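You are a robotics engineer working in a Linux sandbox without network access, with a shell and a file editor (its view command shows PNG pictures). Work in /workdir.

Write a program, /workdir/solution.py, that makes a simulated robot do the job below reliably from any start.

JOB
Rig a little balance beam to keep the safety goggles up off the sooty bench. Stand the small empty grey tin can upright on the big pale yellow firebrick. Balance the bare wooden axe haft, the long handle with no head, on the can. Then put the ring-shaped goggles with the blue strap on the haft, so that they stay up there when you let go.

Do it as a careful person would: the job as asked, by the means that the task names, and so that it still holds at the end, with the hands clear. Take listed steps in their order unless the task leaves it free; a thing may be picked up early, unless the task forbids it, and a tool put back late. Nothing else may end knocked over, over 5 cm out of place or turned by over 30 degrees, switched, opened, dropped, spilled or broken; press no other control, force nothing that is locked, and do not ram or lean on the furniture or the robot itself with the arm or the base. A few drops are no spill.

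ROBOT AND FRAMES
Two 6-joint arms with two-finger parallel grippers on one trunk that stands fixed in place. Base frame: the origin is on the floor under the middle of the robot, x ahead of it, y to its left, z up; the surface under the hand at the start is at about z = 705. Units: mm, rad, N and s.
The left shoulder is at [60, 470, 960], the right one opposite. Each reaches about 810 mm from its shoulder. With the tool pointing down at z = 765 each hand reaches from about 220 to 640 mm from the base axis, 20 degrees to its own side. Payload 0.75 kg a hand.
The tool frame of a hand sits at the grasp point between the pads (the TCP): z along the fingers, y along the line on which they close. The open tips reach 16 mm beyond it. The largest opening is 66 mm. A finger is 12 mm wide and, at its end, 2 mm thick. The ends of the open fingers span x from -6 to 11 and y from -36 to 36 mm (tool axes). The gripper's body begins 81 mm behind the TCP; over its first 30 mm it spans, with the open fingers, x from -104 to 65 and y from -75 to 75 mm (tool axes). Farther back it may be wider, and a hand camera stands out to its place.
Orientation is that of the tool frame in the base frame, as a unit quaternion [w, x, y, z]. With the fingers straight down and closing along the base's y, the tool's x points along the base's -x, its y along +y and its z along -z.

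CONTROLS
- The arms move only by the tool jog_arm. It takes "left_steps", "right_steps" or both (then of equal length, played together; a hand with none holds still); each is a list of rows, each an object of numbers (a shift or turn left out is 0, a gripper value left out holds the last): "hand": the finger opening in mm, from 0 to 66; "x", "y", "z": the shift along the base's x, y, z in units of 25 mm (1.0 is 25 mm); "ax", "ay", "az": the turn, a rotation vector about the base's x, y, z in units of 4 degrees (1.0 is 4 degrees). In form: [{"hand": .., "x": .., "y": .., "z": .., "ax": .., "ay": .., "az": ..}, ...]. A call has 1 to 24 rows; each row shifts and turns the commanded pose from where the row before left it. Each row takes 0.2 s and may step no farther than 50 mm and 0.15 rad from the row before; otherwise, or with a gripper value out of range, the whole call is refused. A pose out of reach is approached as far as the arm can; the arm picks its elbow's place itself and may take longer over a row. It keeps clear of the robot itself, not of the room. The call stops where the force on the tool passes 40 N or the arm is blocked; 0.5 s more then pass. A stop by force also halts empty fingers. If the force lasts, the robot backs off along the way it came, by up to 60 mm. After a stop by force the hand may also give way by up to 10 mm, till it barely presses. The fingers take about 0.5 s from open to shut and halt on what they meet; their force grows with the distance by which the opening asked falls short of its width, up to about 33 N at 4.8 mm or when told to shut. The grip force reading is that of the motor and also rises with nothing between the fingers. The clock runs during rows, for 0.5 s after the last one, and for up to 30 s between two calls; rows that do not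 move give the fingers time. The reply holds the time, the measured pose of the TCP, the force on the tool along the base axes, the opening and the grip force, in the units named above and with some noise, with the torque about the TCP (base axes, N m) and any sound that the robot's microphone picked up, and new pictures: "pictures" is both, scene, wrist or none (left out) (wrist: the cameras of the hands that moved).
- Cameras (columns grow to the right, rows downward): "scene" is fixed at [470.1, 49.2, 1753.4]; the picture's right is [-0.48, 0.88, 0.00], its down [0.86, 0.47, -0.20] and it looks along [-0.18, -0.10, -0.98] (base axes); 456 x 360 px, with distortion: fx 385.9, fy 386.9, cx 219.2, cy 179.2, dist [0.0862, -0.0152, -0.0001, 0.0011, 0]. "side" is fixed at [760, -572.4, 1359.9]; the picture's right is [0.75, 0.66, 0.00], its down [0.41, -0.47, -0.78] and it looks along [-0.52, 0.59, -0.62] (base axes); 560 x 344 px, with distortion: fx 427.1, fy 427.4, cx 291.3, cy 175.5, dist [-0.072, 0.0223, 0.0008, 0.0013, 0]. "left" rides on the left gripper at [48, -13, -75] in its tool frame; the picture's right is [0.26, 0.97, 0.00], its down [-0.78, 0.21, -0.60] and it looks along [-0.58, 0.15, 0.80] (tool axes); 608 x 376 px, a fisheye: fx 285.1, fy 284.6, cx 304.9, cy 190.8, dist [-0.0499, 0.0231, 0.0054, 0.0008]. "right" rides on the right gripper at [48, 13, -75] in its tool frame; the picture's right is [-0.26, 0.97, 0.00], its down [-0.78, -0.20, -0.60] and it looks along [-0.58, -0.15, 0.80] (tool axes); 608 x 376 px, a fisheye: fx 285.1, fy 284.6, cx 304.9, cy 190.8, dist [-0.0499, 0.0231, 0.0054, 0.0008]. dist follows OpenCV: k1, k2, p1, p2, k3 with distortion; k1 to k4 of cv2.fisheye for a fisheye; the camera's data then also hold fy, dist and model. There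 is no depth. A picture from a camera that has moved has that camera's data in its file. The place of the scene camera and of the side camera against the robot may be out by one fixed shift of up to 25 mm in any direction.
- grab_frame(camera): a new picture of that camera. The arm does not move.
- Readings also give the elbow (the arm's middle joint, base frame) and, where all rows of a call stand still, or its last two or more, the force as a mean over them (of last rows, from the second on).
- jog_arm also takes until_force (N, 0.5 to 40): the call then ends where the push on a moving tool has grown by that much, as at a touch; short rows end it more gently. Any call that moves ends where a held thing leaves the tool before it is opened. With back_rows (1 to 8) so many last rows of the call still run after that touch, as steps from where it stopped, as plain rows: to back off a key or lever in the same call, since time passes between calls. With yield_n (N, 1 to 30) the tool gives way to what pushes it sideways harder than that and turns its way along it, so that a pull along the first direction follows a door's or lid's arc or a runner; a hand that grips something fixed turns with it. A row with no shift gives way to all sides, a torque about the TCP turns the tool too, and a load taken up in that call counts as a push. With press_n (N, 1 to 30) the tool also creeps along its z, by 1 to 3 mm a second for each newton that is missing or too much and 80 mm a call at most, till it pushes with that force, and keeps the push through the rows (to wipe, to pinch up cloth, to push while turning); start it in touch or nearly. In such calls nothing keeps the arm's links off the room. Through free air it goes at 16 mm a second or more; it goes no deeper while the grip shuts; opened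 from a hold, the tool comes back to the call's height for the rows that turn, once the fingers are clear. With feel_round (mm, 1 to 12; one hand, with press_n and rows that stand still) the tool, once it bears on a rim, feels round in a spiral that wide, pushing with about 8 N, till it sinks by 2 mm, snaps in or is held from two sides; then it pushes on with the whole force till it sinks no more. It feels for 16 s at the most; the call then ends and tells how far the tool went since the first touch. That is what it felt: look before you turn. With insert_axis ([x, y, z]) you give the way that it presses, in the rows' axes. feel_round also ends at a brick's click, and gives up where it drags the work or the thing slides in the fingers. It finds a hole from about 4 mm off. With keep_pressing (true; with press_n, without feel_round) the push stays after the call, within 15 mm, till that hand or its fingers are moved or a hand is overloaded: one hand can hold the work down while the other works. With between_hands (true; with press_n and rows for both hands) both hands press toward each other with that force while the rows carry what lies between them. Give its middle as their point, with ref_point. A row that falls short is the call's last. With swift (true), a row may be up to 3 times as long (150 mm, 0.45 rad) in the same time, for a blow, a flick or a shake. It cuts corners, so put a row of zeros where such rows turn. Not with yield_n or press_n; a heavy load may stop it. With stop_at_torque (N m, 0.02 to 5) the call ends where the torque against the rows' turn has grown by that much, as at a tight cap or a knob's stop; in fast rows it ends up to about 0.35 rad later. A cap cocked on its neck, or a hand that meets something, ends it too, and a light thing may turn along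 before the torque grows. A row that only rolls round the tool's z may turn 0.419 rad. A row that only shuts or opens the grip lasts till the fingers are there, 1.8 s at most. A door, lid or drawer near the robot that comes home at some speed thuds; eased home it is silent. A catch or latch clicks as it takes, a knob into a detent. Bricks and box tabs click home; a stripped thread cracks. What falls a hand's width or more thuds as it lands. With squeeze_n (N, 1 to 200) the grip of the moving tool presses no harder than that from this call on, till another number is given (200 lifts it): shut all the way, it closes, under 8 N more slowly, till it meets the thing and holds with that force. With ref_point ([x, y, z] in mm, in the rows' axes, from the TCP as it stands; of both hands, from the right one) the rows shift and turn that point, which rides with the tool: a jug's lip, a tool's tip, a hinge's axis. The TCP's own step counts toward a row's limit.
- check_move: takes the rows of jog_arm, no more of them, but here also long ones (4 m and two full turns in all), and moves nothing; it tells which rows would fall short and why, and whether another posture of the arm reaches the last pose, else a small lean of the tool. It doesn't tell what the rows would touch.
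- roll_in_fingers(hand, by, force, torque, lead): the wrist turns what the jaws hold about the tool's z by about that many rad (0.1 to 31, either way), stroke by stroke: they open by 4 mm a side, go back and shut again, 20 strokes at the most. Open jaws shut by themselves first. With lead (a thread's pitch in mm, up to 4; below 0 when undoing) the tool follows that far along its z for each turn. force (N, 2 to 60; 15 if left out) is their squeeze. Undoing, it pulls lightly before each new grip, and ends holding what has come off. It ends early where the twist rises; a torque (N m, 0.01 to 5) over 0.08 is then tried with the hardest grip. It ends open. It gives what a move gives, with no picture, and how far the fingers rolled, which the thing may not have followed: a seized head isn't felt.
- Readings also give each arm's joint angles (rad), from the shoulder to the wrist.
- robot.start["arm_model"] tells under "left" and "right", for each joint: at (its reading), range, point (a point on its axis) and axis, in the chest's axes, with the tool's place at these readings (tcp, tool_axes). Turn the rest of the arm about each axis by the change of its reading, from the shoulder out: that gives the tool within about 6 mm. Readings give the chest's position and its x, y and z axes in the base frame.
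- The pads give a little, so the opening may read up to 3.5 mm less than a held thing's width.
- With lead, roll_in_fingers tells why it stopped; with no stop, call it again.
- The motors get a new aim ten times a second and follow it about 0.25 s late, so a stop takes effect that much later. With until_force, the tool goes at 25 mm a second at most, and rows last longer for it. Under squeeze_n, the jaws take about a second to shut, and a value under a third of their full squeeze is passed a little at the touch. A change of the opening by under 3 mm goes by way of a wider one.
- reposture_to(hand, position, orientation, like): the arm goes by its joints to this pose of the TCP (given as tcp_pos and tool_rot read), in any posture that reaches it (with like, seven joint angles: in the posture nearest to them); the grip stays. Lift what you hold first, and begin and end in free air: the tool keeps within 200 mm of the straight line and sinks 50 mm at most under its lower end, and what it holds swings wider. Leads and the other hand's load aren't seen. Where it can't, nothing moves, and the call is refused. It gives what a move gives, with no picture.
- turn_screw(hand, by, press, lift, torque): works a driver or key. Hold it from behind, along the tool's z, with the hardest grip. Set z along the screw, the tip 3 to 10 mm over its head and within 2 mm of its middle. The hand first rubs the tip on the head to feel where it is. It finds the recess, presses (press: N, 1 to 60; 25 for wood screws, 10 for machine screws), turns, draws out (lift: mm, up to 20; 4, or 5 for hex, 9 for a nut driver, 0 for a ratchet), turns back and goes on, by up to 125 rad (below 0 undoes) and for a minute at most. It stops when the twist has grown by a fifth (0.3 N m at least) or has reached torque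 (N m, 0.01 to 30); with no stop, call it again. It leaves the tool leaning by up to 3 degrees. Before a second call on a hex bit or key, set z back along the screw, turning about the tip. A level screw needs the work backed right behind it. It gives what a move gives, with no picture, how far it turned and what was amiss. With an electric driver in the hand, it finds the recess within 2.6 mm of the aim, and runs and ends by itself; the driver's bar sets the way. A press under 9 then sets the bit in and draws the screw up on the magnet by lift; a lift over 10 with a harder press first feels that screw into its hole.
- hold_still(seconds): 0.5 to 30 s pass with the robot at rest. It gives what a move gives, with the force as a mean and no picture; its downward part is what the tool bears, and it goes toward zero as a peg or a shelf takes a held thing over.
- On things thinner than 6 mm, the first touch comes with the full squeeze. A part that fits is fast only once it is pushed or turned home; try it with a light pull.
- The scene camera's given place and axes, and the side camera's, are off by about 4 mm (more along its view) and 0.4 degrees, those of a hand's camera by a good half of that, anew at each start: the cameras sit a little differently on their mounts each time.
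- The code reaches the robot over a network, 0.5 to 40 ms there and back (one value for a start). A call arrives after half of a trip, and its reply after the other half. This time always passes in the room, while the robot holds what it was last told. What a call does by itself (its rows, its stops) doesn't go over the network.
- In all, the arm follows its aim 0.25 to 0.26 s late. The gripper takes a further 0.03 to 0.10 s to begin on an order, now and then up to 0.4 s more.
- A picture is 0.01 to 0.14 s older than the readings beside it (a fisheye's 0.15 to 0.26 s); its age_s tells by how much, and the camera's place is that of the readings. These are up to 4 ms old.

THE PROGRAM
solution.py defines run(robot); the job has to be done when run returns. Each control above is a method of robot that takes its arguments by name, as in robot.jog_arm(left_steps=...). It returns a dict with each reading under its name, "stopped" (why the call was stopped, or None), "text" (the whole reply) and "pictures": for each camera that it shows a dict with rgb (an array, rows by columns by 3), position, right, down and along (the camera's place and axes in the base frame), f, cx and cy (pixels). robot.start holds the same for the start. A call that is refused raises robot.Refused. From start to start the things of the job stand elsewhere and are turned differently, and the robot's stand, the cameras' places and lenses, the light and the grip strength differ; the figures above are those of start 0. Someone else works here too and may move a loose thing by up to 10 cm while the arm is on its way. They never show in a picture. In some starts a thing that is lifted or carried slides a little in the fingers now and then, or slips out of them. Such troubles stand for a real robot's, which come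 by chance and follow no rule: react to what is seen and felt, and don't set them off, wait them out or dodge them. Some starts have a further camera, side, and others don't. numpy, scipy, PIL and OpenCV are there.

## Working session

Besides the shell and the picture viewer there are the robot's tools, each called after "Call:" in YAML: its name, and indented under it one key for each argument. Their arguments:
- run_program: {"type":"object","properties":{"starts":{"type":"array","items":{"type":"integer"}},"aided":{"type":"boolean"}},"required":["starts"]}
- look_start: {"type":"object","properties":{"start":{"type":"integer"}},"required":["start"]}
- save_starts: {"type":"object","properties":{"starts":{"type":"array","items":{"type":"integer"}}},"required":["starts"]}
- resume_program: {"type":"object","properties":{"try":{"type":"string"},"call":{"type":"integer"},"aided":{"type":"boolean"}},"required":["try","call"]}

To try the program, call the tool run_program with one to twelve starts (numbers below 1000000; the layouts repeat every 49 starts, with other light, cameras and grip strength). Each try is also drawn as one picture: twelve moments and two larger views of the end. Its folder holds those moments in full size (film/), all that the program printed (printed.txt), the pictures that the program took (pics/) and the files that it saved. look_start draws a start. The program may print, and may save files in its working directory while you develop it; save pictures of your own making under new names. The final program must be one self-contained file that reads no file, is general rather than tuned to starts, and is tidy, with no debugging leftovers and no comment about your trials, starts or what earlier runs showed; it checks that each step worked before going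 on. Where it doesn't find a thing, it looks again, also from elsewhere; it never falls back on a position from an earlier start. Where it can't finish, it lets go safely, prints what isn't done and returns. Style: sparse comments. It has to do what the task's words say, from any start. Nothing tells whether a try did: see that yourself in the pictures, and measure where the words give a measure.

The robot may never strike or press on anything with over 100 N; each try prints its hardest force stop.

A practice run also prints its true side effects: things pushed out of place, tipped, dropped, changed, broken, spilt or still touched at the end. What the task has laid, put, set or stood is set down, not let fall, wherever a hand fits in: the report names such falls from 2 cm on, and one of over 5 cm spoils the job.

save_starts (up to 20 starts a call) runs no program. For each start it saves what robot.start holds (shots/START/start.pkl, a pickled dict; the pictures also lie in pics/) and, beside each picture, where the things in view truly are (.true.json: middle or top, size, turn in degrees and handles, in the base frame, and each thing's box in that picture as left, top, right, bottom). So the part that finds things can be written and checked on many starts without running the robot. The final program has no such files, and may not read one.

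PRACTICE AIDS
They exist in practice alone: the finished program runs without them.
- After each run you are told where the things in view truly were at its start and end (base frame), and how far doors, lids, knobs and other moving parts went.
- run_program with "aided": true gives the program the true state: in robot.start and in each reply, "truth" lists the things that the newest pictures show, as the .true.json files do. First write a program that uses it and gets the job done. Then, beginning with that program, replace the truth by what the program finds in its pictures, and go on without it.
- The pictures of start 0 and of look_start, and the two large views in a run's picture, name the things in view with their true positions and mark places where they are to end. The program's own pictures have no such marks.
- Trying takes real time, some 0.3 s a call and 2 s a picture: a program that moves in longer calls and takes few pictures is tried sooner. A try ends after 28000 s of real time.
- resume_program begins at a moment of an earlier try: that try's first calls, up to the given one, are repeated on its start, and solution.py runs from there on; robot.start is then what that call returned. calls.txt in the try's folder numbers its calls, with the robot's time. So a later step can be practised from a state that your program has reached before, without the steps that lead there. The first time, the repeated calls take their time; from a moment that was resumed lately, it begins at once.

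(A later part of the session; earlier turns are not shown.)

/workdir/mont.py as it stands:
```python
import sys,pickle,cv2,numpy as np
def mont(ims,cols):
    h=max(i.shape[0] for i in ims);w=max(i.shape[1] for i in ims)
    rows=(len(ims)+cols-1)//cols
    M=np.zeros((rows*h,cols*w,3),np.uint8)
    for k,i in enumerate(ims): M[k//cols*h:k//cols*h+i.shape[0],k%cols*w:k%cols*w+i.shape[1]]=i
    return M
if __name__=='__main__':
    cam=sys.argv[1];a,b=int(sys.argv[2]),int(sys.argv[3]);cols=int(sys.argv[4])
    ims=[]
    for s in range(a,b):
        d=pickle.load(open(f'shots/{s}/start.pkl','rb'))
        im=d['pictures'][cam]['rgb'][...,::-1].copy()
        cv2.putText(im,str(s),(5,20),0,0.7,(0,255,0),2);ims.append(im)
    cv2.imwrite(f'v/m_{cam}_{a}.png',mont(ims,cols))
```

```bash
cd /workdir; cat src/e_rig.py src/f_plan.py
```

```text
# ---------------------------------------------------------------- moving and looking

# Rounded boxes round each obstacle: middle y, half length, half width, corner radius, height.
BOUNDS = {'brick': [(0, 115, 57, 0, 64)], 'can': [(0, 0, 0, 45, 120)], 'haft': [(0, 230, 17, 0, 23)],
          'goggles': [(0, 30, 25, 53, 50), (-50, 36, 0, 31, 76)],
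          'bench': [(0, 900, 1200, 0, 100)], 'trunk': [(0, 200, 600, 0, 230)],
          'tools': [(0, 300, 900, 0, 40)], 'anvil': [(0, 200, 900, 0, 230)]}
FAST, CARRY, SLOW = 36, 20, 6


def gaps(points, obstacles):
    least = np.full(len(obstacles), np.inf)
    for i, (name, pose) in enumerate(obstacles.items()):
        P = pose.inv()(points)
        for middle, length, width, radius, height in BOUNDS[name]:
            out = np.hypot(*np.maximum(np.abs(P[:, :2] - [0, middle]) - [length, width], 0).T) - radius
            up = np.abs(P[:, 2] - height / 2) - height / 2
            out = np.where(out == 0, -np.inf, out)
            least[i] = min(least[i], np.min(np.where((out > 0) & (up > 0), np.hypot(out, up), np.maximum(out, up))))
    return least


def clearance(points, obstacles):
    return gaps(points, obstacles).min(initial=np.inf)


def stand_off(hand, distance):
    """The hand drawn back from its grip: steeply at first, then along the fingers."""
    steep = UP - hand.R[:, 2]
    return hand.shifted(min(distance, 40) * steep / np.linalg.norm(steep) - max(distance - 40, 0) * hand.R[:, 2])


class Rig:
    """Moves the hands in true coordinates and keeps the world up to date."""

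    def __init__(self, robot):
        self.robot = robot
        self.arms = {side: Arm(side, robot.start) for side in SIDES}
        self.world = World(self.arms)
        self.fixed_cameras = [name for name in robot.start['pictures'] if name not in SIDES]
        self.bench_colours, self.grip_width = {}, 0
        for name, data in robot.start['pictures'].items():
            self.develop(name, data)

    def develop(self, camera, data):
        picture = Picture(camera, data, self.arms.get(camera), self.bench_colours.get(camera))
        self.bench_colours[camera] = picture.bench_colour
        return picture

    def picture(self, camera):
        return self.develop(camera, self.robot.grab_frame(camera=camera)['pictures'][camera])

    def load(self, side):
        return next((name for name, holder in self.world.holder.items() if holder == side), None)

    def obstacles(self):
        things = {name: self.world.pose(name) for name in self.world.base if not self.world.holder[name]}
        beyond = max(0, things['brick'].p[0] - 525) if 'brick' in things else 0
        return dict(things, bench=level([0, 0, BENCH - 100]), trunk=level([15, 0, BENCH]),
                    tools=level([905 + beyond, 0, BENCH]), anvil=level([890 + beyond, 0, BENCH]))

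    def jog(self, side, rows):
        """Gives whether all the rows ran."""
        for i in range(0, len(rows), 24):
            reply = self.robot.jog_arm(**{side + '_steps': rows[i:i + 24]})
            for arm in self.arms.values():
                arm.take(reply)
            self.world.arms_moved()
            if reply['stopped']:
                self.arms[side].lead = np.zeros(6)
            load = self.load(side)
            if load and self.arms[side].width < 0.3 * self.grip_width:
                self.world.lose(load)
                raise Trouble(f'{load} slipped out of the fingers')
            if reply['stopped']:
                return False
        return True

    def fingers(self, side, width, steps=1):
        for _ in range(3):
            widths = np.linspace(self.arms[side].width, width, steps + 1)[1:].clip(0, 66)
            if self.jog(side, [{'hand': float(w)} for w in widths] + [{}] * 3):
                return

    def follow(self, side, poses):
        """Gives whether the hand went all the way."""
        arm, rows = self.arms[side], []
        q = start = arm.q
        aim = arm.chain(q + arm.lead)[0]
        for pose in poses:
            goal = self.world.joints_for(side, pose, q)
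            lead, arm.lead = arm.lead, np.clip(arm.lead + 12 * (goal - q), -arm.play, arm.play)
            q, last, aim = goal, aim, arm.chain(goal + arm.lead)[0]
            twist = last.twist_to(aim)
            parts = int(max(np.linalg.norm(twist[:3]) / 48, np.linalg.norm(twist[3:]) / 0.145, np.abs(arm.lead - lead).max() / 0.03)) + 1
            row = twist / parts / np.repeat([25, 4 * DEG], 3)
            rows += [dict(zip(('x', 'y', 'z', 'ax', 'ay', 'az'), row.tolist()))] * parts
        done = self.jog(side, rows + [{}])
        if done and len(poses) == 1 and np.abs(q - start).max() < 0.08:
            arm.learn_play(q - start, arm.q - start)
        return done

    def line(self, side, a, b, step):
        """Poses from a to b, eased at both ends, turning the way that the wrist can."""
        headings = []
        for pose in a, b:
            out = bearing(self.arms[side].posture(pose)[0])
            headings.append(out + wrap(heading_of(pose) - out))
        turn = headings[1] - headings[0]
        rest = rotvec(rot(-turn * UP) @ b.R @ a.R.T)
        count = int(1.3 * max(np.linalg.norm(b.p - a.p), 280 * np.hypot(turn, np.linalg.norm(rest))) / step) + 1
        pace = np.minimum(np.minimum(np.arange(count), np.arange(count)[::-1]) + 1, 3)
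        return [Pose(a.p + t * (b.p - a.p), rot(t * turn * UP) @ rot(t * rest) @ a.R) for t in np.cumsum(pace) / pace.sum()]

    def move(self, side, goal, step=SLOW, within=None):
        """A straight move. Near full stretch the joints' friction alone can stop it."""
        if within and self.arms[side].room(goal) < 5:
            raise Trouble(f'out of reach for the {side} hand')
        for tries in range(1, 4):
            if self.follow(side, self.line(side, self.world.hand(side), goal, step / tries)):
                return within and self.settle(side, goal, within)
        raise Trouble(f'{side} arm held up')

    def settle(self, side, goal, within):
        for tries in range(5):
            twist = self.world.hand(side).twist_to(goal)
            miss = max(np.linalg.norm(twist[:3]), 70 * np.linalg.norm(twist[3:]))
            if miss < within:
                return
            if tries > 1 and miss > 12:
                raise Trouble(f'{side} arm held up')
            self.follow(side, self.line(side, self.world.hand(side), goal, 10))

    def route(self, side, a, b):
        """The corners of the shortest clear way from a to b, and its margin."""
        arm, obstacles, load = self.arms[side], self.obstacles(), self.load(side)
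        carried = (a.inv() @ self.world.pose(load))(SOLIDS[load].points) if load else np.empty((0, 3))

        def free(pose):
            return gaps(np.vstack([arm.points(pose, arm.width), pose(carried)]), obstacles)

        ends = [(pose, free(pose), arm.room(pose)) for pose in (a, b)]

        @functools.lru_cache(None)
        def margin(start, stop):
            least = 0
            for pose in self.line(side, start, stop, 20):
                wanted = np.min([gap + 0.2 * np.linalg.norm((pose.p - end.p)[:2]) for end, gap, _ in ends], 0).clip(None, 28)
                easy = min(40, *(0.6 * room for *_, room in ends))
                least = min(least, np.min(free(pose) - wanted) + 3, 16 * (arm.room(pose) - easy) / max(easy, 10))
                if least < -30:
                    break
            return least

        def exits(end):
            inward = flat(bearing(arm.shoulder - end.p))
            return [end] + [end.shifted(d * way) for d in (45, 90, 170) for way in (inward, flat(arm.sign * np.pi / 2))]

        @functools.lru_cache(None)
        def over(pose, z):
            return Pose([*pose.p[:2], z], pose.R) if z > pose.p[2] + 1 else pose

        top, ways = max(a.p[2], b.p[2]), [[a, b]]
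        for z, near, far in itertools.product(np.arange(top, max(top, 1070) + 1, 25), exits(a), exits(b)):
            ways.append(list(dict.fromkeys([a, near, over(near, z), over(far, z), far, b])))
        best = (-np.inf, None)
        for way in sorted(ways, key=lambda way: sum(np.linalg.norm(p.p - q.p) + 30 for p, q in zip(way, way[1:]))):
            least = 0
            for leg in zip(way, way[1:]):
                if least > best[0]:
                    least = min(least, margin(*leg))
            if least > best[0]:
                best = least, way
            if least == 0:
                break
        return best

    def travel(self, side, goal):
        for tries in range(1, 4):
            margin, way = self.route(side, self.world.hand(side), goal)
            if margin < -18:
                raise Trouble(f'no clear way for the {side} hand')
            step = (CARRY if self.load(side) else FAST) / tries
            if self.follow(side, [pose for leg in zip(way, way[1:]) for pose in self.line(side, *leg, step)]):
                return
        raise Trouble(f'{side} arm held up')

    def park(self, side):
        goal = hand_pose([300, 480 * SIDES[side], 1080], 0, 0)
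        if np.linalg.norm(self.world.hand(side).p - goal.p) > 40:
            self.travel(side, goal)


# ---------------------------------------------------------------- planning

SUPPORT = dict(zip(THINGS[1:], THINGS))
HEIGHTS = {'brick': BRICK[2], 'can': CAN_HEIGHT - 1, 'haft': HAFT_HEIGHT}
SPINS = {'can': np.arange(0, 360, 15) * DEG, 'haft': (0, np.pi), 'goggles': (0,)}
# The goggles sit with the nose notch astride the haft, over the can's rim, which catches them should they roll.
# They are lowered strap up, so that the strap does not push the haft aside.
NOTCH = np.array([0, -59, 22])
SEAT = Pose([0, -37, 3], rot([10 * DEG, 0, 0])) @ Pose(-NOTCH)
HOPELESS = 40
# Where things may be laid down on the way: x, y and yaw in degrees.
PLACES = {'can': ((350, 480), (-300, -180, 180, 300), (0,)), 'haft': ((330, 380), (-120, 0, 120), (90,)),
          'goggles': ((400, 500), (-330, 250, 350, 450), range(0, 360, 30))}

Grip = collections.namedtuple('Grip', 'pose width opening cost')
Pick = collections.namedtuple('Pick', 'cost side grip spin')
Plan = collections.namedtuple('Plan', 'cost name choice pick')


def make_grips():
    """Hand poses in each thing's frame: on the can's wall, the haft's middle, the goggles' brow or strap."""
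    grips = collections.defaultdict(list)
    for lean in np.arange(0, 56, 5) * DEG:
        cos, sin = np.cos(lean), np.sin(lean)
        for side in (-1, 1):
            wall = [3 + 7 * sin, side * (CAN_RADIUS - 2), CAN_HEIGHT - min(13, 25 * cos - 16 * sin + 1)]
            grips['can'].append(Grip(hand_pose(wall, 0, lean), 3, 42, (lean / 0.6) ** 2))
            for opening, cost in (66, 0), (56, 1):
                grips['goggles'].append(Grip(hand_pose([0, -59, 60], (side + 1) * np.pi / 2, lean), 42, opening, (lean / 0.6) ** 2 + cost))
            if lean < 46 * DEG:
                grips['goggles'].append(Grip(hand_pose([side * 80, 12, 36], -np.pi / 2, lean), 3, 40, 5 + (lean / 0.6) ** 2))
        if lean < 46 * DEG:
            for (opening, cost), back in itertools.product(((56, 0), (42, 1)), (0, 15)):
                middle = [-back, 0, 3.5 + 16 * cos + 8 * sin]
                grips['haft'].append(Grip(hand_pose(middle, 0, lean), 29, opening, (lean / 0.5) ** 2 + cost + back / 20))
    return grips


GRIPS = make_grips()


def spun(pose, angle):
    return pose @ level([0, 0, 0], angle)


def shortage(have, want):
    return 7 * max(0.0, 1 - have / want) ** 2 if have > 0 else HOPELESS - have


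def cheapest(plans):
    return min(plans, key=lambda plan: plan.cost, default=Plan(np.inf, None, None, None))


def without(poses, *names):
    return {name: pose for name, pose in poses.items() if name not in names}


def goal_on(name, poses, choice):
    """Where a thing is to go: on the bench, along the brick, turned on the can, or facing one end of the haft."""
    if isinstance(choice, Pose):
        return choice
    support = poses[SUPPORT[name]]
    if name == 'can':
        return level(support([choice, 0, BRICK[2]]))
    if name == 'haft':
        return level(support([0, 0, CAN_HEIGHT - 1]), choice)
    along = support.inv()(poses['can'].p)[0]
    return level(support([along, 0, HAFT_HEIGHT / 2]) + HAFT_HEIGHT / 2 * UP, support.yaw() + choice) @ SEAT


class Planner:
    """Chooses arms, grips and places so that the steps that are left lie within easy reach."""

    def __init__(self, arms, failed=()):
        self.arms, self.failed = arms, failed

    def strain(self, side, hand, lift):
        arm = self.arms[side]
        return shortage(min(arm.room(hand), arm.room(hand.shifted(lift * UP)) + 5, arm.room(stand_off(hand, 100)) + 30) - 5, 70)

    @functools.lru_cache(None)
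    def picks(self, name, pose):
        """The ways to take hold of a thing, crowding aside. With no pose, it is taken to lie handy."""
        found = []
        for side, grip, spin in itertools.product(self.arms, GRIPS[name], SPINS[name]):
            strain = self.strain(side, spun(pose, spin) @ grip.pose, 60) if pose else HOPELESS * (side == 'right' and name == 'goggles')
            if pose:
                axes = (spun(pose, spin) @ grip.pose).R
                strain += 3 * sum(side == tried and np.sum(axes * hand.R) > 2.7 for tried, hand in self.failed[1:])
            if strain < HOPELESS:
                found.append(Pick(strain + grip.cost, side, grip, spin))
        return sorted(found, key=lambda pick: pick.cost)

    def crowding(self, name, pick, poses):
        if name not in poses:
            return 0
        arm, hand = self.arms[pick.side], spun(poses[name], pick.spin) @ pick.grip.pose
        points = np.vstack([arm.points(stand_off(hand, back), pick.grip.opening) for back in (0, 40, 100)])
        if points[:, 2].min() < BENCH:
            return HOPELESS
        others = {other: poses[other] for other in THINGS if other in poses and other != name}
        stack = {other: pose for other, pose in others.items() if pose.p[2] > max(BENCH + 40, poses[name].p[2] - 20)}
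        above = np.vstack([points[::3] + lift * UP for lift in (60, 120, 180)])
        return (shortage(clearance(points, others) + 8, 26) + shortage(clearance(points, stack) - 8, 35)
                + 3 * (clearance(above, stack) < 15))

    @functools.lru_cache(None)
    def put(self, name, side, held, goal):
        """The cost and the spin of the best way to bring a held thing to its goal."""
        return min((self.strain(side, spun(goal, spin) @ held, 30), spin) for spin in SPINS[name])

    def step(self, name, poses, goal):
        """The cost and the pick of the best way to bring a thing to a goal."""
        best = HOPELESS, None
        for pick in self.picks(name, poses.get(name)):
            if pick.cost >= best[0]:
                break
            if name == 'goggles' and goal.p[2] > BENCH + 1 and pick.grip.width < 10:
                continue
            strain, spin = self.put(name, pick.side, pick.grip.pose, goal)
            cost = pick.cost + strain
            if cost < best[0] and goal.p[2] < BENCH + 1:
                cost += self.crowding(name, pick._replace(spin=spin), {**poses, name: goal})
            if cost < best[0]:
                best = min(best, (cost + self.crowding(name, pick, poses), pick), key=lambda option: option[0])
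        return best

    def choices(self, name, poses):
        """The choices for goal_on, with their own costs."""
        if name == 'can':
            return [(offset, 1.5 * (offset / 56) ** 2) for offset in np.linspace(-56, 56, 5)]
        if name == 'haft':
            room = poses['anvil'].p[0] - BOUNDS['anvil'][0][1] - 20 - poses['can'].p[0]
            return [(yaw, 0) for yaw in np.arange(45, 136, 7.5) * DEG if HAFT_HALF * abs(np.cos(yaw)) < max(room, 40)]
        return [(-np.pi / 2, 0), (np.pi / 2, 0)]

    def direct(self, name, poses, choices=None):
        """The plan for this step with the least cost of it and all later ones."""
        plans, later = [], THINGS[THINGS.index(name) + 1:]
        for choice, cost in choices or self.choices(name, poses):
            goal = goal_on(name, poses, choice)
            effort, pick = self.step(name, poses, goal)
            if pick and cost + effort < cheapest(plans).cost:
                if later:
                    after = without(poses, 'goggles') if name == 'can' else poses
                    cost += min(self.direct(later[0], {**after, name: goal}).cost, HOPELESS)
                plans.append(Plan(cost + effort, name, choice, pick))
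        return cheapest(plans)

    def free_places(self, name, poses):
        grid = PLACES[name]
        places = [level([x, y, BENCH], yaw * DEG) for x, y, yaw in itertools.product(*grid)]
        others = without(poses, name, 'bench')
        return [place for place in places if clearance(place(SOLIDS[name].points), others) > 18]

    def best(self, name, poses):
        """The direct step, or else a detour that lays the haft or the goggles where they are easier to take."""
        plans = [self.direct(name, poses)]
        for thing in ('goggles', 'haft') if name == 'haft' else [name]:
            if cheapest(plans).cost < (12 if thing == 'can' else 6):
                break
            unhindered = self.direct(name, without(poses, thing))
            choices = [(unhindered.choice, 0)] if thing != name else None
            for place in self.free_places(thing, poses):
                if unhindered.cost + 2.5 >= cheapest(plans).cost:
                    break
                effort, pick = self.step(thing, poses, place)
                if pick:
                    cost = 2 + effort - pick.grip.cost / 2 + self.direct(name, {**poses, thing: place}, choices).cost
                    plans.append(Plan(cost, thing, place, pick))
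        return cheapest(plans)
```

```bash
cd /workdir; cat src/g_job.py; cat dev.py solution_dev.py rep.sh
```

```text
# ---------------------------------------------------------------- the job

def resting(name, tilt):
    R = rot([tilt * DEG, 0, 0])
    return Pose((BENCH - np.min(SOLIDS[name].points @ R[2])) * UP, R)


TILTS = {'brick': (0,), 'can': (0, 90), 'haft': (0,), 'goggles': (0, 206, 90)}


class Job(Rig):

    def __init__(self, robot):
        super().__init__(robot)
        self.handled, self.placed = set(), {'brick'}
        self.way_back = self.opening = None
        self.failed = []

    def look(self, *cameras):
        """Update from these cameras. Gives the things seen and the things missing from their place."""
        world, seen, missing = self.world, set(), set()
        for name in world.base:
            world.loosen(name, spread(0.8, 0.8) if world.holder[name] else spread([0.3, 0.3, 0.05], [0.02, 0.02, 0.15]))
        for camera in cameras:
            here, gone = world.observe(self.picture(camera))
            seen.update(here)
            missing.update(gone)
        return seen, missing - seen

    def search(self, name):
        """A thing that has been handled may have fallen: it may lie on its side or on something else."""
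        pictures = [self.picture(camera) for camera in (*self.fixed_cameras, *SIDES)]
        if name not in self.handled:
            return self.world.search(pictures, name, [level(BENCH * UP)], spread([25, 25, 0.5], [0.4, 0.4, 10]))
        rests = [resting(name, tilt).shifted(lift * UP) for tilt in TILTS[name] for lift in (0, 55)]
        return self.world.search(pictures, name, rests, spread(22, 10))

    def find(self, name):
        """Search with the arms parked, then with the hand cameras from over the bench."""
        if self.search(name):
            return
        for side, sign in SIDES.items():
            for y in (480, 260, 60):
                self.travel(side, hand_pose([330, sign * y, 1030], 0, -10 * DEG))
                if self.search(name):
                    return self.park(side)
            self.park(side)
        raise Trouble(f'{name} not found')

    def survey(self):
        for side in SIDES:
            self.park(side)
        cameras = [*self.fixed_cameras, *SIDES]
        for name in self.look(*cameras)[1] if self.world.base else ():
            self.world.lose(name)
        unknown = [name for name in THINGS if name not in self.world.base]
        for name in unknown:
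            self.find(name)
        if unknown:
            self.look(*cameras)

    def in_place(self, name):
        """Whether a thing, and all under it, has been set down where it belongs and still rests there."""
        if name not in self.world.base or name not in self.placed:
            return False
        if name == 'brick' or not self.in_place(SUPPORT[name]):
            return name == 'brick'
        pose = self.world.pose(name)
        x, y, z = np.abs(self.world.pose(SUPPORT[name]).inv()(pose.p) - HEIGHTS[SUPPORT[name]] * UP)
        if name == 'can':
            return x < 80 and y < 22 and z < 10 and pose.tilt() < 10 * DEG
        if name == 'haft':
            return np.hypot(x, y) < 22 and z < 10
        return x < 70 and y < 25 and z < 30 and pose.tilt() < 30 * DEG

    def pick_up(self, name, pick):
        world, side, grip = self.world, pick.side, pick.grip
        planned = self.obstacles()

        def aim(back):
            return spun(world.pose(name), pick.spin) @ stand_off(grip.pose, back)

        self.fingers(side, grip.opening)
        self.travel(side, aim(100))
        for back, cameras in (45, self.fixed_cameras), (0, ()), (0, ()):
            if name not in self.look(side, *cameras)[0]:
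                world.lose(name)
                raise Trouble(f'{name} not at the expected place')
            for other in world.base:
                if np.linalg.norm(world.pose(other).p - planned[other].p) > 25:
                    raise Trouble(f'{other} moved')
            self.move(side, aim(back), 10, within=1.5)
        self.way_back, self.opening = world.hand(side), grip.opening
        self.grasp(name, side, grip.width, 25)
        if name not in self.look(side, *self.fixed_cameras)[0]:
            raise Trouble(f'{name} not seen in the hand')

    def grasp(self, name, side, width, lift):
        world = self.world
        self.handled.add(name)
        self.placed.discard(name)
        self.fingers(side, 0)
        self.grip_width = self.arms[side].width
        if not 0.4 * width < self.grip_width < width + 10:
            self.fingers(side, self.opening)
            world.lose(name)
            raise Trouble(f'{name} missed by the fingers')
        world.put(name, world.pose(name), spread(2, 3), side)
        self.look(side)
        self.move(side, world.hand(side).shifted(lift * UP), 8)
        world.loosen(name, spread(2, 3))

    def check_load(self, name, under, *cameras):
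        """Look at the held thing and at what it is to go on."""
        seen, missing = self.look(*cameras)
        if name not in seen:
            raise Trouble(f'{name} not seen in the hand')
        if under in missing and len(cameras) > 1:
            self.world.lose(under)
            self.search(under)
        if under and not self.in_place(under):
            raise Trouble(f'{under} out of place')

    def watch(self, busy):
        """Bring the idle hand's camera to look along the haft. Gives the hands that then look on."""
        side, = set(SIDES) - {busy}
        arm, haft, hand = self.arms[side], self.world.pose('haft'), self.world.hand(busy)
        inward = haft.yaw() + np.pi * (arm.sign * haft.R[1, 0] > 0)
        taken = cKDTree(np.vstack([self.arms[busy].points(stand_off(hand.shifted(-35 * UP), back), 66) for back in (0, 50, 100)]))
        for back, turn, lean in itertools.product((180, 215), (0, 0.3, -0.3, 0.6, -0.6), (45 * DEG, 55 * DEG, 35 * DEG)):
            pose = hand_pose(haft.p - back * flat(inward + turn) + 88 * UP, inward + turn, lean)
            if arm.room(pose) > 30 and taken.query(arm.points(pose, 66))[0].min() > 30:
                if self.route(side, self.world.hand(side), pose)[0] > -8:
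                    self.fingers(side, 66)
                    self.travel(side, pose)
                    return [side, busy]
        return [busy, *self.fixed_cameras]

    def set_down(self, name, side, choice):
        world = self.world
        under = None if isinstance(choice, Pose) else SUPPORT[name]

        def goal():
            return goal_on(name, self.obstacles(), choice)

        def held():
            return world.pose(name).inv() @ world.hand(side)

        def aim(height):
            return spun(goal(), spin).shifted(height * UP) @ held()

        for _ in range(3):
            spin = Planner(self.arms).put(name, side, held(), goal())[1]
            above = aim(35)
            if self.arms[side].room(above) < 10:
                raise Trouble(f'place for the {name} out of reach')
            self.travel(side, above)
            world.loosen(name, spread(2, 2))
            self.check_load(name, under, side, *self.fixed_cameras)
            if np.linalg.norm(aim(35).p - above.p) < 25:
                break
        cameras = [side]
        if under == 'haft':
            cameras = self.watch(side)
            self.check_load(name, under, *cameras, *self.fixed_cameras)
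        for tries_left in range(4, -1, -1):
            for height in 13, 7:
                self.move(side, aim(height), SLOW, within=1.5)
                self.check_load(name, under, *cameras)
            self.move(side, aim(0), 3)
            if under == 'haft':
                world.loosen(under, spread([1, 1, 0.3], [0.3, 0.3, 1]))
            self.check_load(name, under, *cameras)
            miss = (spun(goal(), spin).inv() @ world.pose(name))(NOTCH if name == 'goggles' else np.zeros(3))
            if tries_left and (abs(miss[0]) > 2.2 or miss[2] > 3 if under == 'haft' else np.linalg.norm(miss) > 8):
                continue
            if under != 'haft':
                world.put(name, spun(goal(), spin), spread([4, 4, 0.7], 3 if name == 'goggles' else [0.5, 0.5, 3]))
                break
            if self.sit_level(side, cameras) or not tries_left or self.arms[side].room(aim(13)) < 20:
                break
            self.grasp(name, side, self.grip_width, 14)
            self.check_load(name, under, *cameras)
        self.placed.update([name] if under else [])
        self.let_go(side)
        self.look(*cameras)

    def sit_level(self, side, cameras):
        """Loosen the fingers round the goggles and see whether they stay level on the haft."""
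        world = self.world
        world.put('goggles', world.pose('goggles'), spread(2, 5))
        self.fingers(side, 56, 2)
        for _ in range(2):
            world.loosen('goggles', spread(1, 3))
            seen = self.look(*cameras)[0]
        if 'goggles' not in seen or world.pose('goggles').tilt() > 30 * DEG:
            world.lose('goggles')
            raise Trouble('goggles off the haft')
        return abs(world.pose('goggles').R[2, 0]) < 7 * DEG

    def let_go(self, side):
        self.fingers(side, self.opening, 5)
        self.move(side, stand_off(self.world.hand(side), 40), 8)
        self.move(side, self.world.hand(side).shifted(40 * UP), 15)

    def recover(self):
        """Put back what is held and draw the hands out of the work."""
        for side in SIDES:
            name, hand = self.load(side), self.world.hand(side)
            if name:
                self.travel(side, self.way_back.shifted(25 * UP))
                self.move(side, self.way_back, within=2)
                self.world.put(name, self.world.pose(name), spread(3, 3))
                self.let_go(side)
            elif hand.p[2] < 860:
                self.move(side, stand_off(hand, 40), 10)
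                self.move(side, self.world.hand(side).shifted((860 - hand.p[2]) * UP), 20)

    def do_step(self, name):
        _, thing, choice, pick = Planner(self.arms, self.failed).best(name, self.obstacles())
        if not pick:
            raise Trouble(f'no way to take the {name}')
        self.failed.append((pick.side, spun(self.world.pose(thing), pick.spin) @ pick.grip.pose))
        self.pick_up(thing, pick)
        self.set_down(thing, pick.side, choice)
        self.failed.clear()

    def start_afresh(self):
        """Drop the calibration and find the loose things anew, in case a wrong match has misled the estimates."""
        built = {name: self.world.pose(name) for name in THINGS if self.in_place(name)}
        self.world = World(self.arms)
        for name, pose in built.items():
            self.world.put(name, pose, spread([12, 12, 1], [0.5, 0.5, 3]))

    def left_to_do(self):
        return [name for name in SUPPORT if not self.in_place(name)]


def run(robot):
    job, troubles = Job(robot), 0
    for _ in range(30):
        try:
            job.recover()
            if troubles % 3 == 2:
                job.start_afresh()
            job.survey()
            if not job.left_to_do() or troubles > 7:
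                break
            job.do_step(job.left_to_do()[0])
            troubles = 0
        except (Trouble, robot.Refused) as trouble:
            troubles += 1
            print('Trouble:', trouble)
    for name in job.left_to_do():
        print(f'Not done: {name} on the {SUPPORT[name]}.')
import pickle,time,os,cv2,numpy as np
class Logger:
    def __init__(s,robot):
        s._r=robot;s.start=robot.start;s.Refused=robot.Refused;s.log=[('start',{},robot.start)];s.truth={}
        s.see(robot.start)
    def see(s,o):
        for t in o.get('truth') or []: s.truth[t['name'].split()[-1].replace('fire','')]=t
    def __getattr__(s,n):
        f=getattr(s._r,n)
        def g(**k):
            o=f(**k);s.log.append((n,k,o));s.see(o);return o
        return g
    def note(s,*a): s.log.append(('note',a,{}))
    def save(s): pickle.dump(s.log,open('log.pkl','wb'))
class Replay:
    class Refused(Exception): pass
        s.log=[e for e in pickle.load(open(path,'rb')) if e[0]!='note'];s.start=s.log[0][2];s.i=0
    def __getattr__(s,n):
        def g(**k):
            s.i+=1
            if s.i>=len(s.log) or s.log[s.i][0]!=n: raise SystemExit(f'replay diverged at {s.i}')
            return s.log[s.i][2]
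        return g
def overlay(C,W,pic,scale=1):
    im=cv2.resize(np.uint8(pic.rgb[...,::-1]),None,fx=scale,fy=scale,interpolation=cv2.INTER_CUBIC)
    names=[n for n in C.THINGS if n in W.base]
    if names:
        uv,nn,col,D,blur,own=W.trace(pic,names,W.fronts(pic,names))
        for u,k in zip(uv,own): cv2.circle(im,tuple(np.int32(((u+.5)*scale-.5)*16)),12,{'brick':(0,0,255),'can':(0,255,0),'haft':(255,0,255),'goggles':(0,128,255)}[names[k]],-1,cv2.LINE_AA,4)
    return im
def instrument(C,robot,out='ov'):
    os.makedirs(out,exist_ok=True);np.set_printoptions(suppress=True,precision=1,linewidth=200)
    N=lambda:len(robot.log)-1
    fit=C.World.fit;last={}
    def fit2(W,pic,names):
        r=fit(W,pic,names);last.update(r);return r
    C.World.fit=fit2
    def errs(W):
        o=''
        for n in C.THINGS:
            if n in W.base and n in robot.truth:
                p=W.pose(n);t=robot.truth[n];c=p([0,0,{'brick':32,'can':60,'haft':11,'goggles':37.5}[n]])
                o+=f" {n[0]}{'*' if W.holder[n] else ''}{np.round(c-t['centre'],0).astype(int)}"+(f"t{np.degrees(p.tilt()):.0f}/{t['tilt']}" if n!='brick' else '')
        return o
    obs=C.World.observe
    def obs2(W,pic,*a,**k):
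        last.clear();r=obs(W,pic,*a,**k)
        print(f'{N():3d}   {pic.name:5s}',' '.join(f'{n[0]}{v[0]}:{v[1]:.2f}' for n,v in last.items()),'MISSING '+str(r[1]) if r[1] else '',errs(W))
        im=overlay(C,W,pic);cv2.putText(im,f'{N()} {pic.name}',(5,20),0,0.6,(0,255,255),2);cv2.imwrite(f'{out}/{N():03d}_{pic.name}.jpg',im)
        return r
    C.World.observe=obs2
    sea=C.World.search
    def sea2(W,pics,name,*a,**k):
        t=time.time();r=sea(W,pics,name,*a,**k);T=robot.truth.get(name)
        print(f'SEARCH {N():3d} {name}:',r,errs(W) if r else '',T and (T['centre'],T['tilt']),f'{time.time()-t:.0f}s');return r
    C.World.search=sea2
    fol=C.Rig.follow
    def fol2(R,side,poses,*a,**k):
        try:
            r=fol(R,side,poses,*a,**k)
            if not r: print('STOP',robot.log[-1][2]['stopped'])
            return r
        finally:
            t=R.world.hand(side).twist_to(poses[-1]);A=R.arms[side]
            print(f'{N():3d} {side[0]} n{len(poses)} to {np.round(poses[-1].p).astype(int)} miss {t[:3]} {np.degrees(t[3:])} F{np.round(A.force).astype(int)} w{A.width} play{np.round(1000*A.play).astype(int)}')
    C.Rig.follow=fol2
    best=C.Planner.best
    def best2(P,name,poses):
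        t=time.time();r=best(P,name,poses);k=r.pick
        print('PLAN',r.name,f'c{r.cost:.1f}',f'ASIDE{r.choice.p}{np.degrees(r.choice.yaw()):.0f}' if isinstance(r.choice,C.Pose) else r.choice and round(r.choice,2),k and f'{k.side} lean {np.degrees(np.arccos(-k.grip.pose.R[2,2])):.0f} at {k.grip.pose.p} op {k.grip.opening}',f'{time.time()-t:.0f}s')
        return r
    C.Planner.best=best2
    ref=C.World.refit
    def ref2(W,pic,name,names,before,result):
        r=ref(W,pic,name,names,before,result)
        if r[0] is not before: print('REFIT',name,pic.name,np.round(result[name],2).tolist(),np.round(r[1][name],2).tolist())
        last.update(r[1]);return r
    C.World.refit=ref2
    for m in [m for m in vars(C.Job) if m in('pick_up','set_down','survey','find','let_go','watch','sit_level','grasp')]+['fingers']:
        def wrap(f,m):
            def g(J,*a,**k):
                print(f'{N():3d} == {m}',*[x for x in a if isinstance(x,(str,int))],flush=True);r=f(J,*a,**k)
                if m=='watch': print('WATCH',r)
                if m=='sit_level':
                    g=J.world.pose('goggles');h=J.world.pose('haft');n=h.inv()(g(C.NOTCH))
                    print('SIT',r,f'roll {np.degrees(g.R[2,0]):.1f} notch {n} true tilt',robot.truth.get('goggles',{}).get('tilt'))
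                if m=='fingers': print('       width',J.arms[a[0]].width)
                return r
            return g
        setattr(C.Job,m,wrap(getattr(C.Job,m),m))
import sys; sys.path.insert(0,'/workdir')
import traceback
import core, dev
def run(robot):
    sys.stdout=open('out.txt','w')
    robot=dev.Logger(robot);dev.instrument(core,robot)
    try:
        core.run(robot)
        for _ in range(2):
            robot.grab_frame(camera='scene');print('truth',[(n,t['centre'],t['tilt'],t['yaw']) for n,t in robot.truth.items() if n in core.THINGS[1:]])
            robot.hold_still(seconds=10)
    except Exception: print(traceback.format_exc())
    finally:
        robot.save();sys.stdout.close();sys.stdout=sys.__stdout__;print(''.join(l for l in open('out.txt') if l.startswith(('Not','Done','Trace','Trouble')))[-400:])
for d in runs/$1*; do echo "# $d"; grep -E '^(Trouble|STOP|REFIT|Not|Trace|SIT|SEARCH)' $d/out.txt | awk '/^SEARCH/{n++; if(n<=4 && $4=="True") next} {print}' | cut -c1-${2:-170}; tail -1 $d/out.txt | cut -c1-220; done
```

View /workdir/start0/pics/000_side.png

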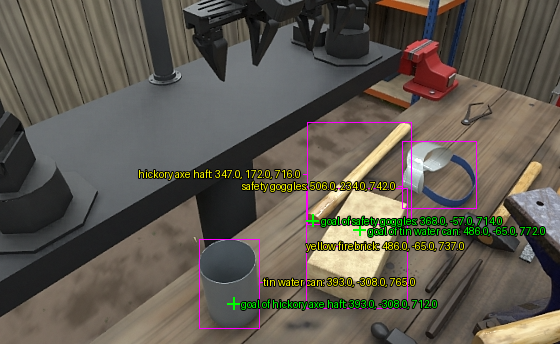

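```bash
cd /workdir; ls runs | tail -14; ls runs/018_start47 runs/018_start16; sh rep.sh 018 140 | grep -v SEARCH | head -70; cat sub.py; cat ov.py; cat xlib.py
```

```text
017_start7
018_start10
018_start11
018_start15
018_start16
018_start17
018_start18
018_start2
018_start43
018_start47
018_start5
018_start6
018_start8
core_012.py
runs/018_start16:
calls.txt
film
film.png
log.pkl
out.txt
ov
pics
printed.txt
solution.py

runs/018_start47:
out.txt
ov
pics
printed.txt
solution.py
# runs/018_start10
SIT True roll -3.8 notch [-47.5   1.5  23.7] true tilt 8
truth [('can', [431.0, 21.0, 829.0], 0, 59.0), ('haft', [427.0, 17.0, 899.0], 5, 54.0), ('goggles', [419.0, 7.0, 937.0], 8, 145.0)]
# runs/018_start11
REFIT can right [73.0, 0.39] [78.0, 0.81]
SIT True roll -1.0 notch [39.9 -0.2 24.5] true tilt 7
truth [('can', [504.0, -1.0, 829.0], 0, 113.0), ('haft', [503.0, -1.0, 899.0], 5, -125.0), ('goggles', [491.0, -16.0, 937.0], 7, 145.0)]
# runs/018_start15
REFIT haft left [57.0, 0.77] [78.0, 0.77]
SIT True roll -0.8 notch [36.  -0.5 25.3] true tilt 7
truth [('can', [559.0, -31.0, 829.0], 0, 67.0), ('haft', [562.0, -32.0, 899.0], 5, -122.0), ('goggles', [550.0, -50.0, 937.0], 7, 149.0)]
# runs/018_start16
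REFIT haft side [249.0, 0.77] [246.0, 0.94]
SIT False roll -10.6 notch [-42.7  -2.5  24. ] true tilt 13
truth [('can', [514.0, -16.0, 829.0], 0, 39.0), ('haft', [513.0, -17.0, 899.0], 5, 62.0), ('goggles', [496.0, -28.0, 936.0], 13, 151.0)]
# runs/018_start17
Trouble: haft slipped out of the fingers
SIT True roll 1.3 notch [37.5 -1.  26.1] true tilt 7
truth [('can', [492.0, 51.0, 829.0], 0, 95.0), ('haft', [493.0, 51.0, 899.0], 5, 136.0), ('goggles', [506.0, 39.0, 937.0], 7, -134.0)]
# runs/018_start18
REFIT can side [63.0, 0.0] [63.0, 1.0]
Trouble: can moved
REFIT haft left [72.0, 0.59] [71.0, 0.78]
SIT True roll 3.5 notch [38.4 -2.  24.2] true tilt 8
truth [('can', [525.0, -53.0, 829.0], 0, 86.0), ('haft', [525.0, -54.0, 899.0], 5, -120.0), ('goggles', [518.0, -72.0, 937.0], 9, 149.0)]
# runs/018_start2
SIT True roll -0.7 notch [34.5 -0.5 25.3] true tilt 7
truth [('can', [399.0, 93.0, 829.0], 0, 68.0), ('haft', [399.0, 92.0, 899.0], 5, -117.0), ('goggles', [389.0, 74.0, 937.0], 7, 154.0)]
# runs/018_start43
SIT False roll -12.0 notch [36.   1.  23.1] true tilt 14
truth [('can', [505.0, 44.0, 829.0], 0, 154.0), ('haft', [503.0, 43.0, 899.0], 5, -75.0), ('goggles', [496.0, 26.0, 935.0], 14, -165.0)]
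# runs/018_start47
REFIT can right [73.0, 0.5] [72.0, 0.68]
SIT False roll -8.9 notch [-38.4   1.1  22.7] true tilt 12
Trouble: goggles not found
Trouble: goggles not found
Trouble: goggles not found
Trouble: goggles not found
Trouble: goggles not found
Trouble: goggles not found
Trouble: goggles not found
Trouble: goggles not found
Trouble: goggles not found
Trouble: goggles not found
Trouble: goggles not found
Trouble: goggles not found
Trouble: goggles not found
Trouble: goggles not found
Trouble: goggles not found
Trouble: goggles not found
Trouble: goggles not found
1031 == find goggles
# runs/018_start5
SIT True roll -0.9 notch [-41.2   1.4  25. ] true tilt 7
truth [('can', [504.0, -1.0, 829.0], 0, -141.0), ('haft', [504.0, -2.0, 899.0], 5, -127.0), ('goggles', [491.0, -17.0, 937.0], 7, 144.0)]
# runs/018_start6
SIT True roll -0.5 notch [38.9 -0.9 25.4] true tilt 7
truth [('can', [550.0, -30.0, 829.0], 0, 32.0), ('haft', [548.0, -30.0, 899.0], 4, -120.0), ('goggles', [538.0, -45.0, 937.0], 7, 150.0)]
# runs/018_start8
Trouble: goggles not at the expected place
SIT True roll 2.0 notch [-38.9   0.4  28. ] true tilt 7
truth [('can', [499.0, 87.0, 829.0], 0, -99.0), ('haft', [499.0, 84.0, 899.0], 5, -44.0), ('goggles', [511.0, 74.0, 937.0], 7, -134.0)]
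def sub(f,a,b):
    f=f if '.' in f else [x for x in __import__('glob').glob(f'src/{f}_*.py')][0]
    s=open(f).read();assert s.count(a)==1,(f,a,s.count(a));open(f,'w').write(s.replace(a,b))
import sys,glob,cv2
from mont import mont
d=sorted(glob.glob(f'runs/*{sys.argv[1]}'))[-1];fs=sorted(glob.glob(d+'/ov/*.jpg'))
a,b=int(sys.argv[2]),int(sys.argv[3]);cams=sys.argv[4].split(',') if len(sys.argv)>4 else None
fs=[f for f in fs if a<=int(f.split('/')[-1][:3])<=b and (not cams or f.split('_')[-1][:-4] in cams)]
print(d,len(fs));cv2.imwrite('v/a.png',mont([cv2.imread(f) for f in fs[:12]],3 if len(fs)>4 else 2))
import sys; sys.path.insert(0,'/workdir')
import core,dev,cv2,pickle,traceback
from core import *
def rebuild(robot,held='goggles',side='left'):
    J=Job(robot);J.fixed_cameras=['scene','side'];W=J.world
    for c in('scene','side','left','right'): J.picture(c)
    T=robot.truth
    for n,h in(('brick',32),('can',60),('haft',11),('goggles',37.5)):
        t=T[n];R=rot(t['yaw']*DEG*UP)@(SEAT.R if n=='goggles' and t['centre'][2]>900 else np.eye(3))
        W.put(n,Pose(np.array(t['centre'])-R@[0,0,h],R),spread([1,1,.5],[.3,.3,.7]) if n!='goggles' else spread(1,2))
    for _ in range(2): J.look('scene','side','left','right')
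    if held: W.put(held,W.pose(held),spread(1,1),side);J.grip_width=J.arms[side].width;J.opening=66
    return J
def rel(J):
    W=J.world;h=W.pose('haft');g=W.pose('goggles');h=level(h.p,h.yaw())
    s=np.sign(g.R[:,1]@h.R[:,0]);h=spun(h,-s*np.pi/2);r=h.inv()@g
    return f"notch {r([0,-59,22])} back {r([0,78,0])} rpy {np.degrees(rotvec(r.R))}"
def tr(robot): return ' '.join(f"{n[0]}{robot.truth[n]['centre']} y{robot.truth[n]['yaw']} t{robot.truth[n]['tilt']}" for n in('haft','goggles'))
def wrapper(f):
    def run(robot):
        sys.stdout=open('out.txt','w');robot=dev.Logger(robot);dev.instrument(core,robot)
        try: f(robot)
        except Exception: print(traceback.format_exc())
        finally: robot.save();sys.stdout.close();sys.stdout=sys.__stdout__;print(''.join(l for l in open('out.txt') if l.startswith(('>','Trace')))[-2500:])
    return run
def observer(J,back=175):
    W=J.world;g=W.pose('goggles');d=-g.R[:,1]*[1,1,0];d*=np.sign(d[1])
    J.fingers('right',66)
    J.travel('right',hand_pose(W.pose('haft').p-back*d+[0,0,85],bearing(d),45*DEG))
    for _ in range(2): J.look('right','left','scene','side')
def short(J):
    W=J.world;h=W.pose('haft');g=W.pose('goggles');hr=h;h=level(h.p,h.yaw())
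    s=np.sign(g.R[:,1]@h.R[:,0]);h=spun(h,-s*np.pi/2);r=h.inv()@g;n=r([0,-59,22]);b=r([0,78,0]);v=np.degrees(rotvec(r.R))
    return f"n{n[0]:5.1f}{n[2]:5.1f} b{b[0]:5.1f}{b[2]:5.1f} p{v[0]:4.1f} r{v[1]:5.1f} y{n[1]:4.0f}"
def trial(J,robot,shift,pitch,h,dx=0,roll=0,width=56):
    W=J.world
    def goal(z):
        g=W.pose('goggles');hf=W.pose('haft');s=np.sign(g.R[:,1]@hf.R[:,0]);base=level(hf([hf.inv()(W.pose('can').p)[0],0,0]),hf.yaw()-s*np.pi/2)
        R=rot([0,roll*DEG,0])@rot([pitch*DEG,0,0])
        return base@Pose(np.array([dx,shift-62,25+z])-R@[0,-59,22],R)@g.inv()@W.hand('left')
    def look():
        W.loosen('haft',spread([1,1,.3],[.3,.3,1]));J.look('right','left')
    J.move('left',goal(12),6,within=2);look();J.move('left',goal(8),6,within=1.5);look();y0=robot.truth['haft']['yaw']
    J.move('left',goal(h),3);look();a=short(J);y1=robot.truth['haft']['yaw']
    W.put('goggles',W.pose('goggles'),spread(2,5));J.fingers('left',width,2);look();look()
    t=robot.truth['goggles'];print(f'> s{shift} p{pitch} h{h} dx{dx} r{roll}|',a,f'hy{y1-y0:.0f}|',short(J),'t',t['tilt'],'z',t['centre'][2])
    if t['tilt']>30: return False
    J.fingers('left',0);W.put('goggles',W.pose('goggles'),spread(2,4),'left');look()
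    J.move('left',W.hand('left').shifted(14*UP),6);W.loosen('goggles',spread(1,2));look()
    return True
```

```bash
cd /workdir; for s in 16 43 47; do echo "#### $s"; awk '/WATCH/{f=1} f' runs/018_start$s/out.txt | cut -c1-175 | awk '/== survey/{exit} {print}' | tail -24; done
```

```text
#### 16
199 l n2 to [532  22 957] miss [ 1.8 -1.1  5. ] [-0.1  0.   0.1] F[ 9 -8  6] w45.3 play[ 2 22 10  4  5  4]
200 l n1 to [532  22 957] miss [-1.1  0.5 -2.7] [-0.  -0.2 -0.1] F[-19  16  -5] w45.3 play[ 2 20  7  3  3  4]
201 l n1 to [532  22 957] miss [-1.3  0.1 -1.1] [ 0.   0.2 -0. ] F[ 21 -19  -1] w45.3 play[ 2 21  9  3  4  4]
202 l n1 to [532  22 957] miss [ 0.   0.8 -0.8] [-0.   0.1  0. ] F[ 20 -18   0] w45.3 play[ 2 21 11  3  4  4]
203   right b44:0.98 c80:0.94 h135:0.69 g128:0.58   b[-2  0  0] c[-2  0  1]t0/0 h[-6 -4  3]t0/5 g*[-2  0  1]t10/11
204   left  b0:0.00 c0:0.00 h63:0.79 g119:0.92   b[-2  0  0] c[-2  0  1]t0/0 h[-6 -4  3]t0/5 g*[-2  0  1]t10/11
205 l n4 to [531  22 950] miss [ 0.3  0.7 -1. ] [ 0.3  0.5 -0.1] F[10 -8  8] w45.3 play[ 2 21 11  3  4  4]
206   right b44:0.98 c68:0.97 h129:0.77 g133:0.67   b[-2  0  0] c[-2  0  1]t0/0 h[-6 -4  3]t0/5 g*[-2  0  1]t10/11
207   left  b0:0.00 c0:0.00 h67:0.79 g120:0.92   b[-2  0  0] c[-2  0  1]t0/0 h[-6 -4  2]t0/5 g*[-1  0  1]t10/11
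207 == sit_level left
207 == fingers left 56 2
       width 56.2
209   right b44:1.00 c61:0.94 h126:0.75 g149:0.66   b[-2  0  0] c[-1 -1  1]t0/0 h[-5 -4  3]t0/5 g[-2 -2  1]t12/13
210   left  b0:0.00 c2:1.00 h77:0.65 g119:0.93   b[-2  0  0] c[-1 -1  1]t0/0 h[-5 -4  3]t0/5 g[-2 -1  0]t13/13
211   right b45:1.00 c61:0.94 h126:0.79 g145:0.71   b[-2  0  0] c[-1 -1  1]t0/0 h[-5 -4  3]t0/5 g[-2 -1  0]t12/13
212   left  b0:0.00 c1:1.00 h76:0.68 g120:0.93   b[-2  0  0] c[-2 -1  1]t0/0 h[-5 -4  3]t0/5 g[-2 -1  0]t12/13
SIT False roll -10.6 notch [-42.7  -2.5  24. ] true tilt 13
212 == let_go left
212 == fingers left 66 5
       width 66.3
214 l n7 to [518  29 985] miss [-0.1 -0.6  2.1] [-0.4 -0.8  0.1] F[ -3   2 -10] w66.3 play[ 2 21 11  3  4  4]
215 l n4 to [ 518   29 1023] miss [ -4.6   2.8 -13.7] [ 0.9  1.1 -0.4] F[ -5   4 -10] w66.3 play[ 2 21 11  3  4  4]
216   right b45:0.99 c61:0.93 h133:0.78 g154:0.64   b[-2 -1  0] c[-2 -1  1]t0/0 h[-5 -4  3]t0/5 g[-2 -1  0]t13/13
217   left  b0:0.00 c1:0.00 h75:0.95 g91:0.93   b[-2 -1  0] c[-2 -1  1]t0/0 h[-5 -3  3]t0/5 g[-2 -1  0]t13/13
#### 43
201 l n2 to [491  85 960] miss [ 1.2 -2.7  6.9] [-0.7 -0.1 -0.2] F[ 13 -15   4] w43.4 play[ 3 24 10  4  7  3]
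202 l n1 to [491  85 960] miss [ 1.2 -0.  -2.8] [ 0.  -0.2 -0.1] F[-10  12  -7] w43.4 play[ 3 24  8  3  5  3]
203 l n1 to [491  85 960] miss [-0.3  0.9 -1.4] [ 0.5  0.2 -0.2] F[ 4 -5  6] w43.4 play[ 3 25  7  3  3  3]
204 l n1 to [491  85 960] miss [-0.1  0.4 -1.1] [ 0.3  0.2 -0.1] F[-12  12  -4] w43.4 play[ 3 26  7  3  5  5]
205   right b50:0.99 c105:1.00 h206:0.92 g124:0.61   b[ 3 -1  0] c[4 1 0]t0/0 h[ 0 -1  3]t0/5 g*[ 4 -2  0]t10/11
206   left  b23:1.00 c0:0.00 h102:0.86 g109:0.92   b[ 3 -1  0] c[4 1 0]t0/0 h[ 0 -1  3]t0/5 g*[ 4 -2 -1]t10/11
207 l n4 to [491  85 954] miss [-0.1 -0.4 -2.3] [-0.1  0.1  0.1] F[ 2 -2  6] w43.4 play[ 3 26  7  3  5  5]
208   right b50:0.98 c91:1.00 h205:0.93 g128:0.63   b[ 3 -1  0] c[4 1 0]t0/0 h[ 0 -1  3]t0/5 g*[ 4 -2 -1]t10/10
209   left  b22:0.97 c7:1.00 h101:0.94 g106:0.95   b[ 3 -1  0] c[4 1 0]t0/0 h[ 0 -1  3]t0/5 g*[ 4 -2  0]t10/10
209 == sit_level left
209 == fingers left 56 2
       width 56.4
211   right b51:0.98 c94:0.84 h204:0.80 g112:0.20 MISSING ['goggles']  b[ 3 -1  0] c[4 1 0]t0/0 h[2 0 3]t0/5 g[13  2  9]t10/14
212   left  b9:1.00 c28:0.81 h120:0.91 g110:0.65   b[3 0 0] c[4 2 0]t0/0 h[2 1 3]t0/5 g[ 6 -2  6]t16/14
213   right b50:0.98 c82:0.91 h211:0.81 g122:0.28 MISSING ['goggles']  b[3 0 0] c[4 2 0]t0/0 h[2 1 3]t0/5 g[ 6 -2  6]t16/14
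214   left  b9:1.00 c28:0.84 h118:0.92 g111:0.66   b[3 0 0] c[4 2 0]t0/0 h[2 0 3]t0/5 g[ 5 -2  6]t17/14
SIT False roll -12.0 notch [36.   1.  23.1] true tilt 14
214 == let_go left
214 == fingers left 66 5
       width 64.1
216 l n7 to [483  87 991] miss [-1.8  0.3 -9.1] [0.5 0.2 0.1] F[ 1  1 -8] w64.1 play[ 3 26  7  3  5  5]
217 l n4 to [ 485   86 1040] miss [-1.1  0.6  5.5] [-0.6 -0.2  0.1] F[-17  21 -10] w64.1 play[ 3 26  7  3  5  5]
218   right b50:0.98 c84:0.93 h211:0.84 g148:0.27 MISSING ['goggles']  b[3 0 0] c[4 2 0]t0/0 h[1 1 4]t0/5 g[ 5 -2  6]t17/14
219   left  b13:1.00 c26:1.00 h109:0.98 g110:0.35 MISSING ['goggles']  b[3 0 0] c[4 2 0]t0/0 h[1 1 3]t0/5 g[ 5 -2  6]t17/14
#### 47
327 l n1 to [540  82 967] miss [-0.9  0.7 -1. ] [ 0.2  0.  -0.1] F[ 4 -5 -3] w45.0 play[ 3 24  6  3  4  3]
328   right b79:1.00 c117:1.00 h207:0.80 g116:0.57   b[10 -3 -1] c[10 -4  0]t0/0 h[ 6 -7  4]t0/5 g*[10 -5  1]t10/11
329   left  b0:0.00 c0:0.00 h69:0.86 g121:0.88   b[10 -3 -1] c[10 -4  0]t0/0 h[ 6 -7  4]t0/5 g*[10 -6  1]t10/11
330 l n2 to [540  82 960] miss [ 0.8  0.5 -0.3] [ 0.  -0.2  0. ] F[ 17 -18  -1] w45.0 play[ 3 24  6  3  4  3]
331   right b80:0.99 c107:1.00 h194:0.91 g119:0.57   b[10 -3 -1] c[10 -4  0]t0/0 h[ 6 -7  4]t0/5 g*[10 -6  1]t10/10
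332   left  b0:0.00 c0:0.00 h66:0.83 g123:0.88   b[10 -3 -1] c[10 -4  0]t0/0 h[ 6 -7  4]t0/5 g*[10 -6  1]t10/10
333 l n4 to [540  82 953] miss [-0.9 -1.2 -0.3] [-0.7  1.   0.7] F[ 2 -1  6] w45.0 play[ 3 24  6  3  4  3]
334   right b79:0.99 c104:1.00 h195:0.80 g125:0.52   b[10 -3 -1] c[10 -4  0]t0/0 h[ 7 -6  4]t0/5 g*[11 -5  0]t10/10
335   left  b0:0.00 c0:0.00 h70:0.71 g120:0.87   b[10 -3 -1] c[10 -3  0]t0/0 h[ 7 -6  4]t0/5 g*[10 -6  1]t10/10
335 == sit_level left
335 == fingers left 56 2
       width 55.8
337   right b80:0.99 c95:1.00 h206:0.77 g153:0.65   b[10 -3 -1] c[10 -3  0]t0/0 h[ 7 -5  4]t0/4 g[11 -6  1]t10/11
338   left  b0:0.00 c0:0.00 h72:0.70 g114:0.85   b[10 -3 -1] c[10 -4  0]t0/0 h[ 7 -5  4]t0/4 g[10 -5  0]t10/11
339   right b80:1.00 c93:1.00 h205:0.80 g153:0.67   b[10 -3 -1] c[10 -3  0]t0/0 h[ 7 -6  4]t0/5 g[11 -5  0]t11/12
340   left  b0:0.00 c0:0.00 h72:0.72 g114:0.88   b[10 -3 -1] c[10 -3  0]t0/0 h[ 7 -6  4]t0/5 g[11 -6  0]t11/12
SIT False roll -8.9 notch [-38.4   1.1  22.7] true tilt 12
340 == let_go left
340 == fingers left 66 5
       width 65.9
342 l n7 to [524  79 983] miss [-1.   1.  -5.4] [0.4 0.2 0.1] F[ 3 -2 -8] w65.9 play[ 3 24  6  3  4  3]
343 l n4 to [ 525   78 1029] miss [-0.1  1.1 -3.4] [ 0.4  0.  -0.2] F[-12  16  -8] w65.9 play[ 3 24  6  3  4  3]
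344   right b80:1.00 c94:1.00 h205:0.76 g171:0.02 MISSING ['goggles']  b[10 -3 -1] c[10 -3  0]t0/0 h[ 7 -6  5]t0/5 g[ 654 -359  899]t11/1
345   left  b0:0.00 c15:1.00 h79:0.94 g102:0.04 MISSING ['goggles']  b[10 -3 -1] c[10 -3  0]t0/0 h[ 6 -6  5]t0/5 g[ 654 -359  899]t11/1
```

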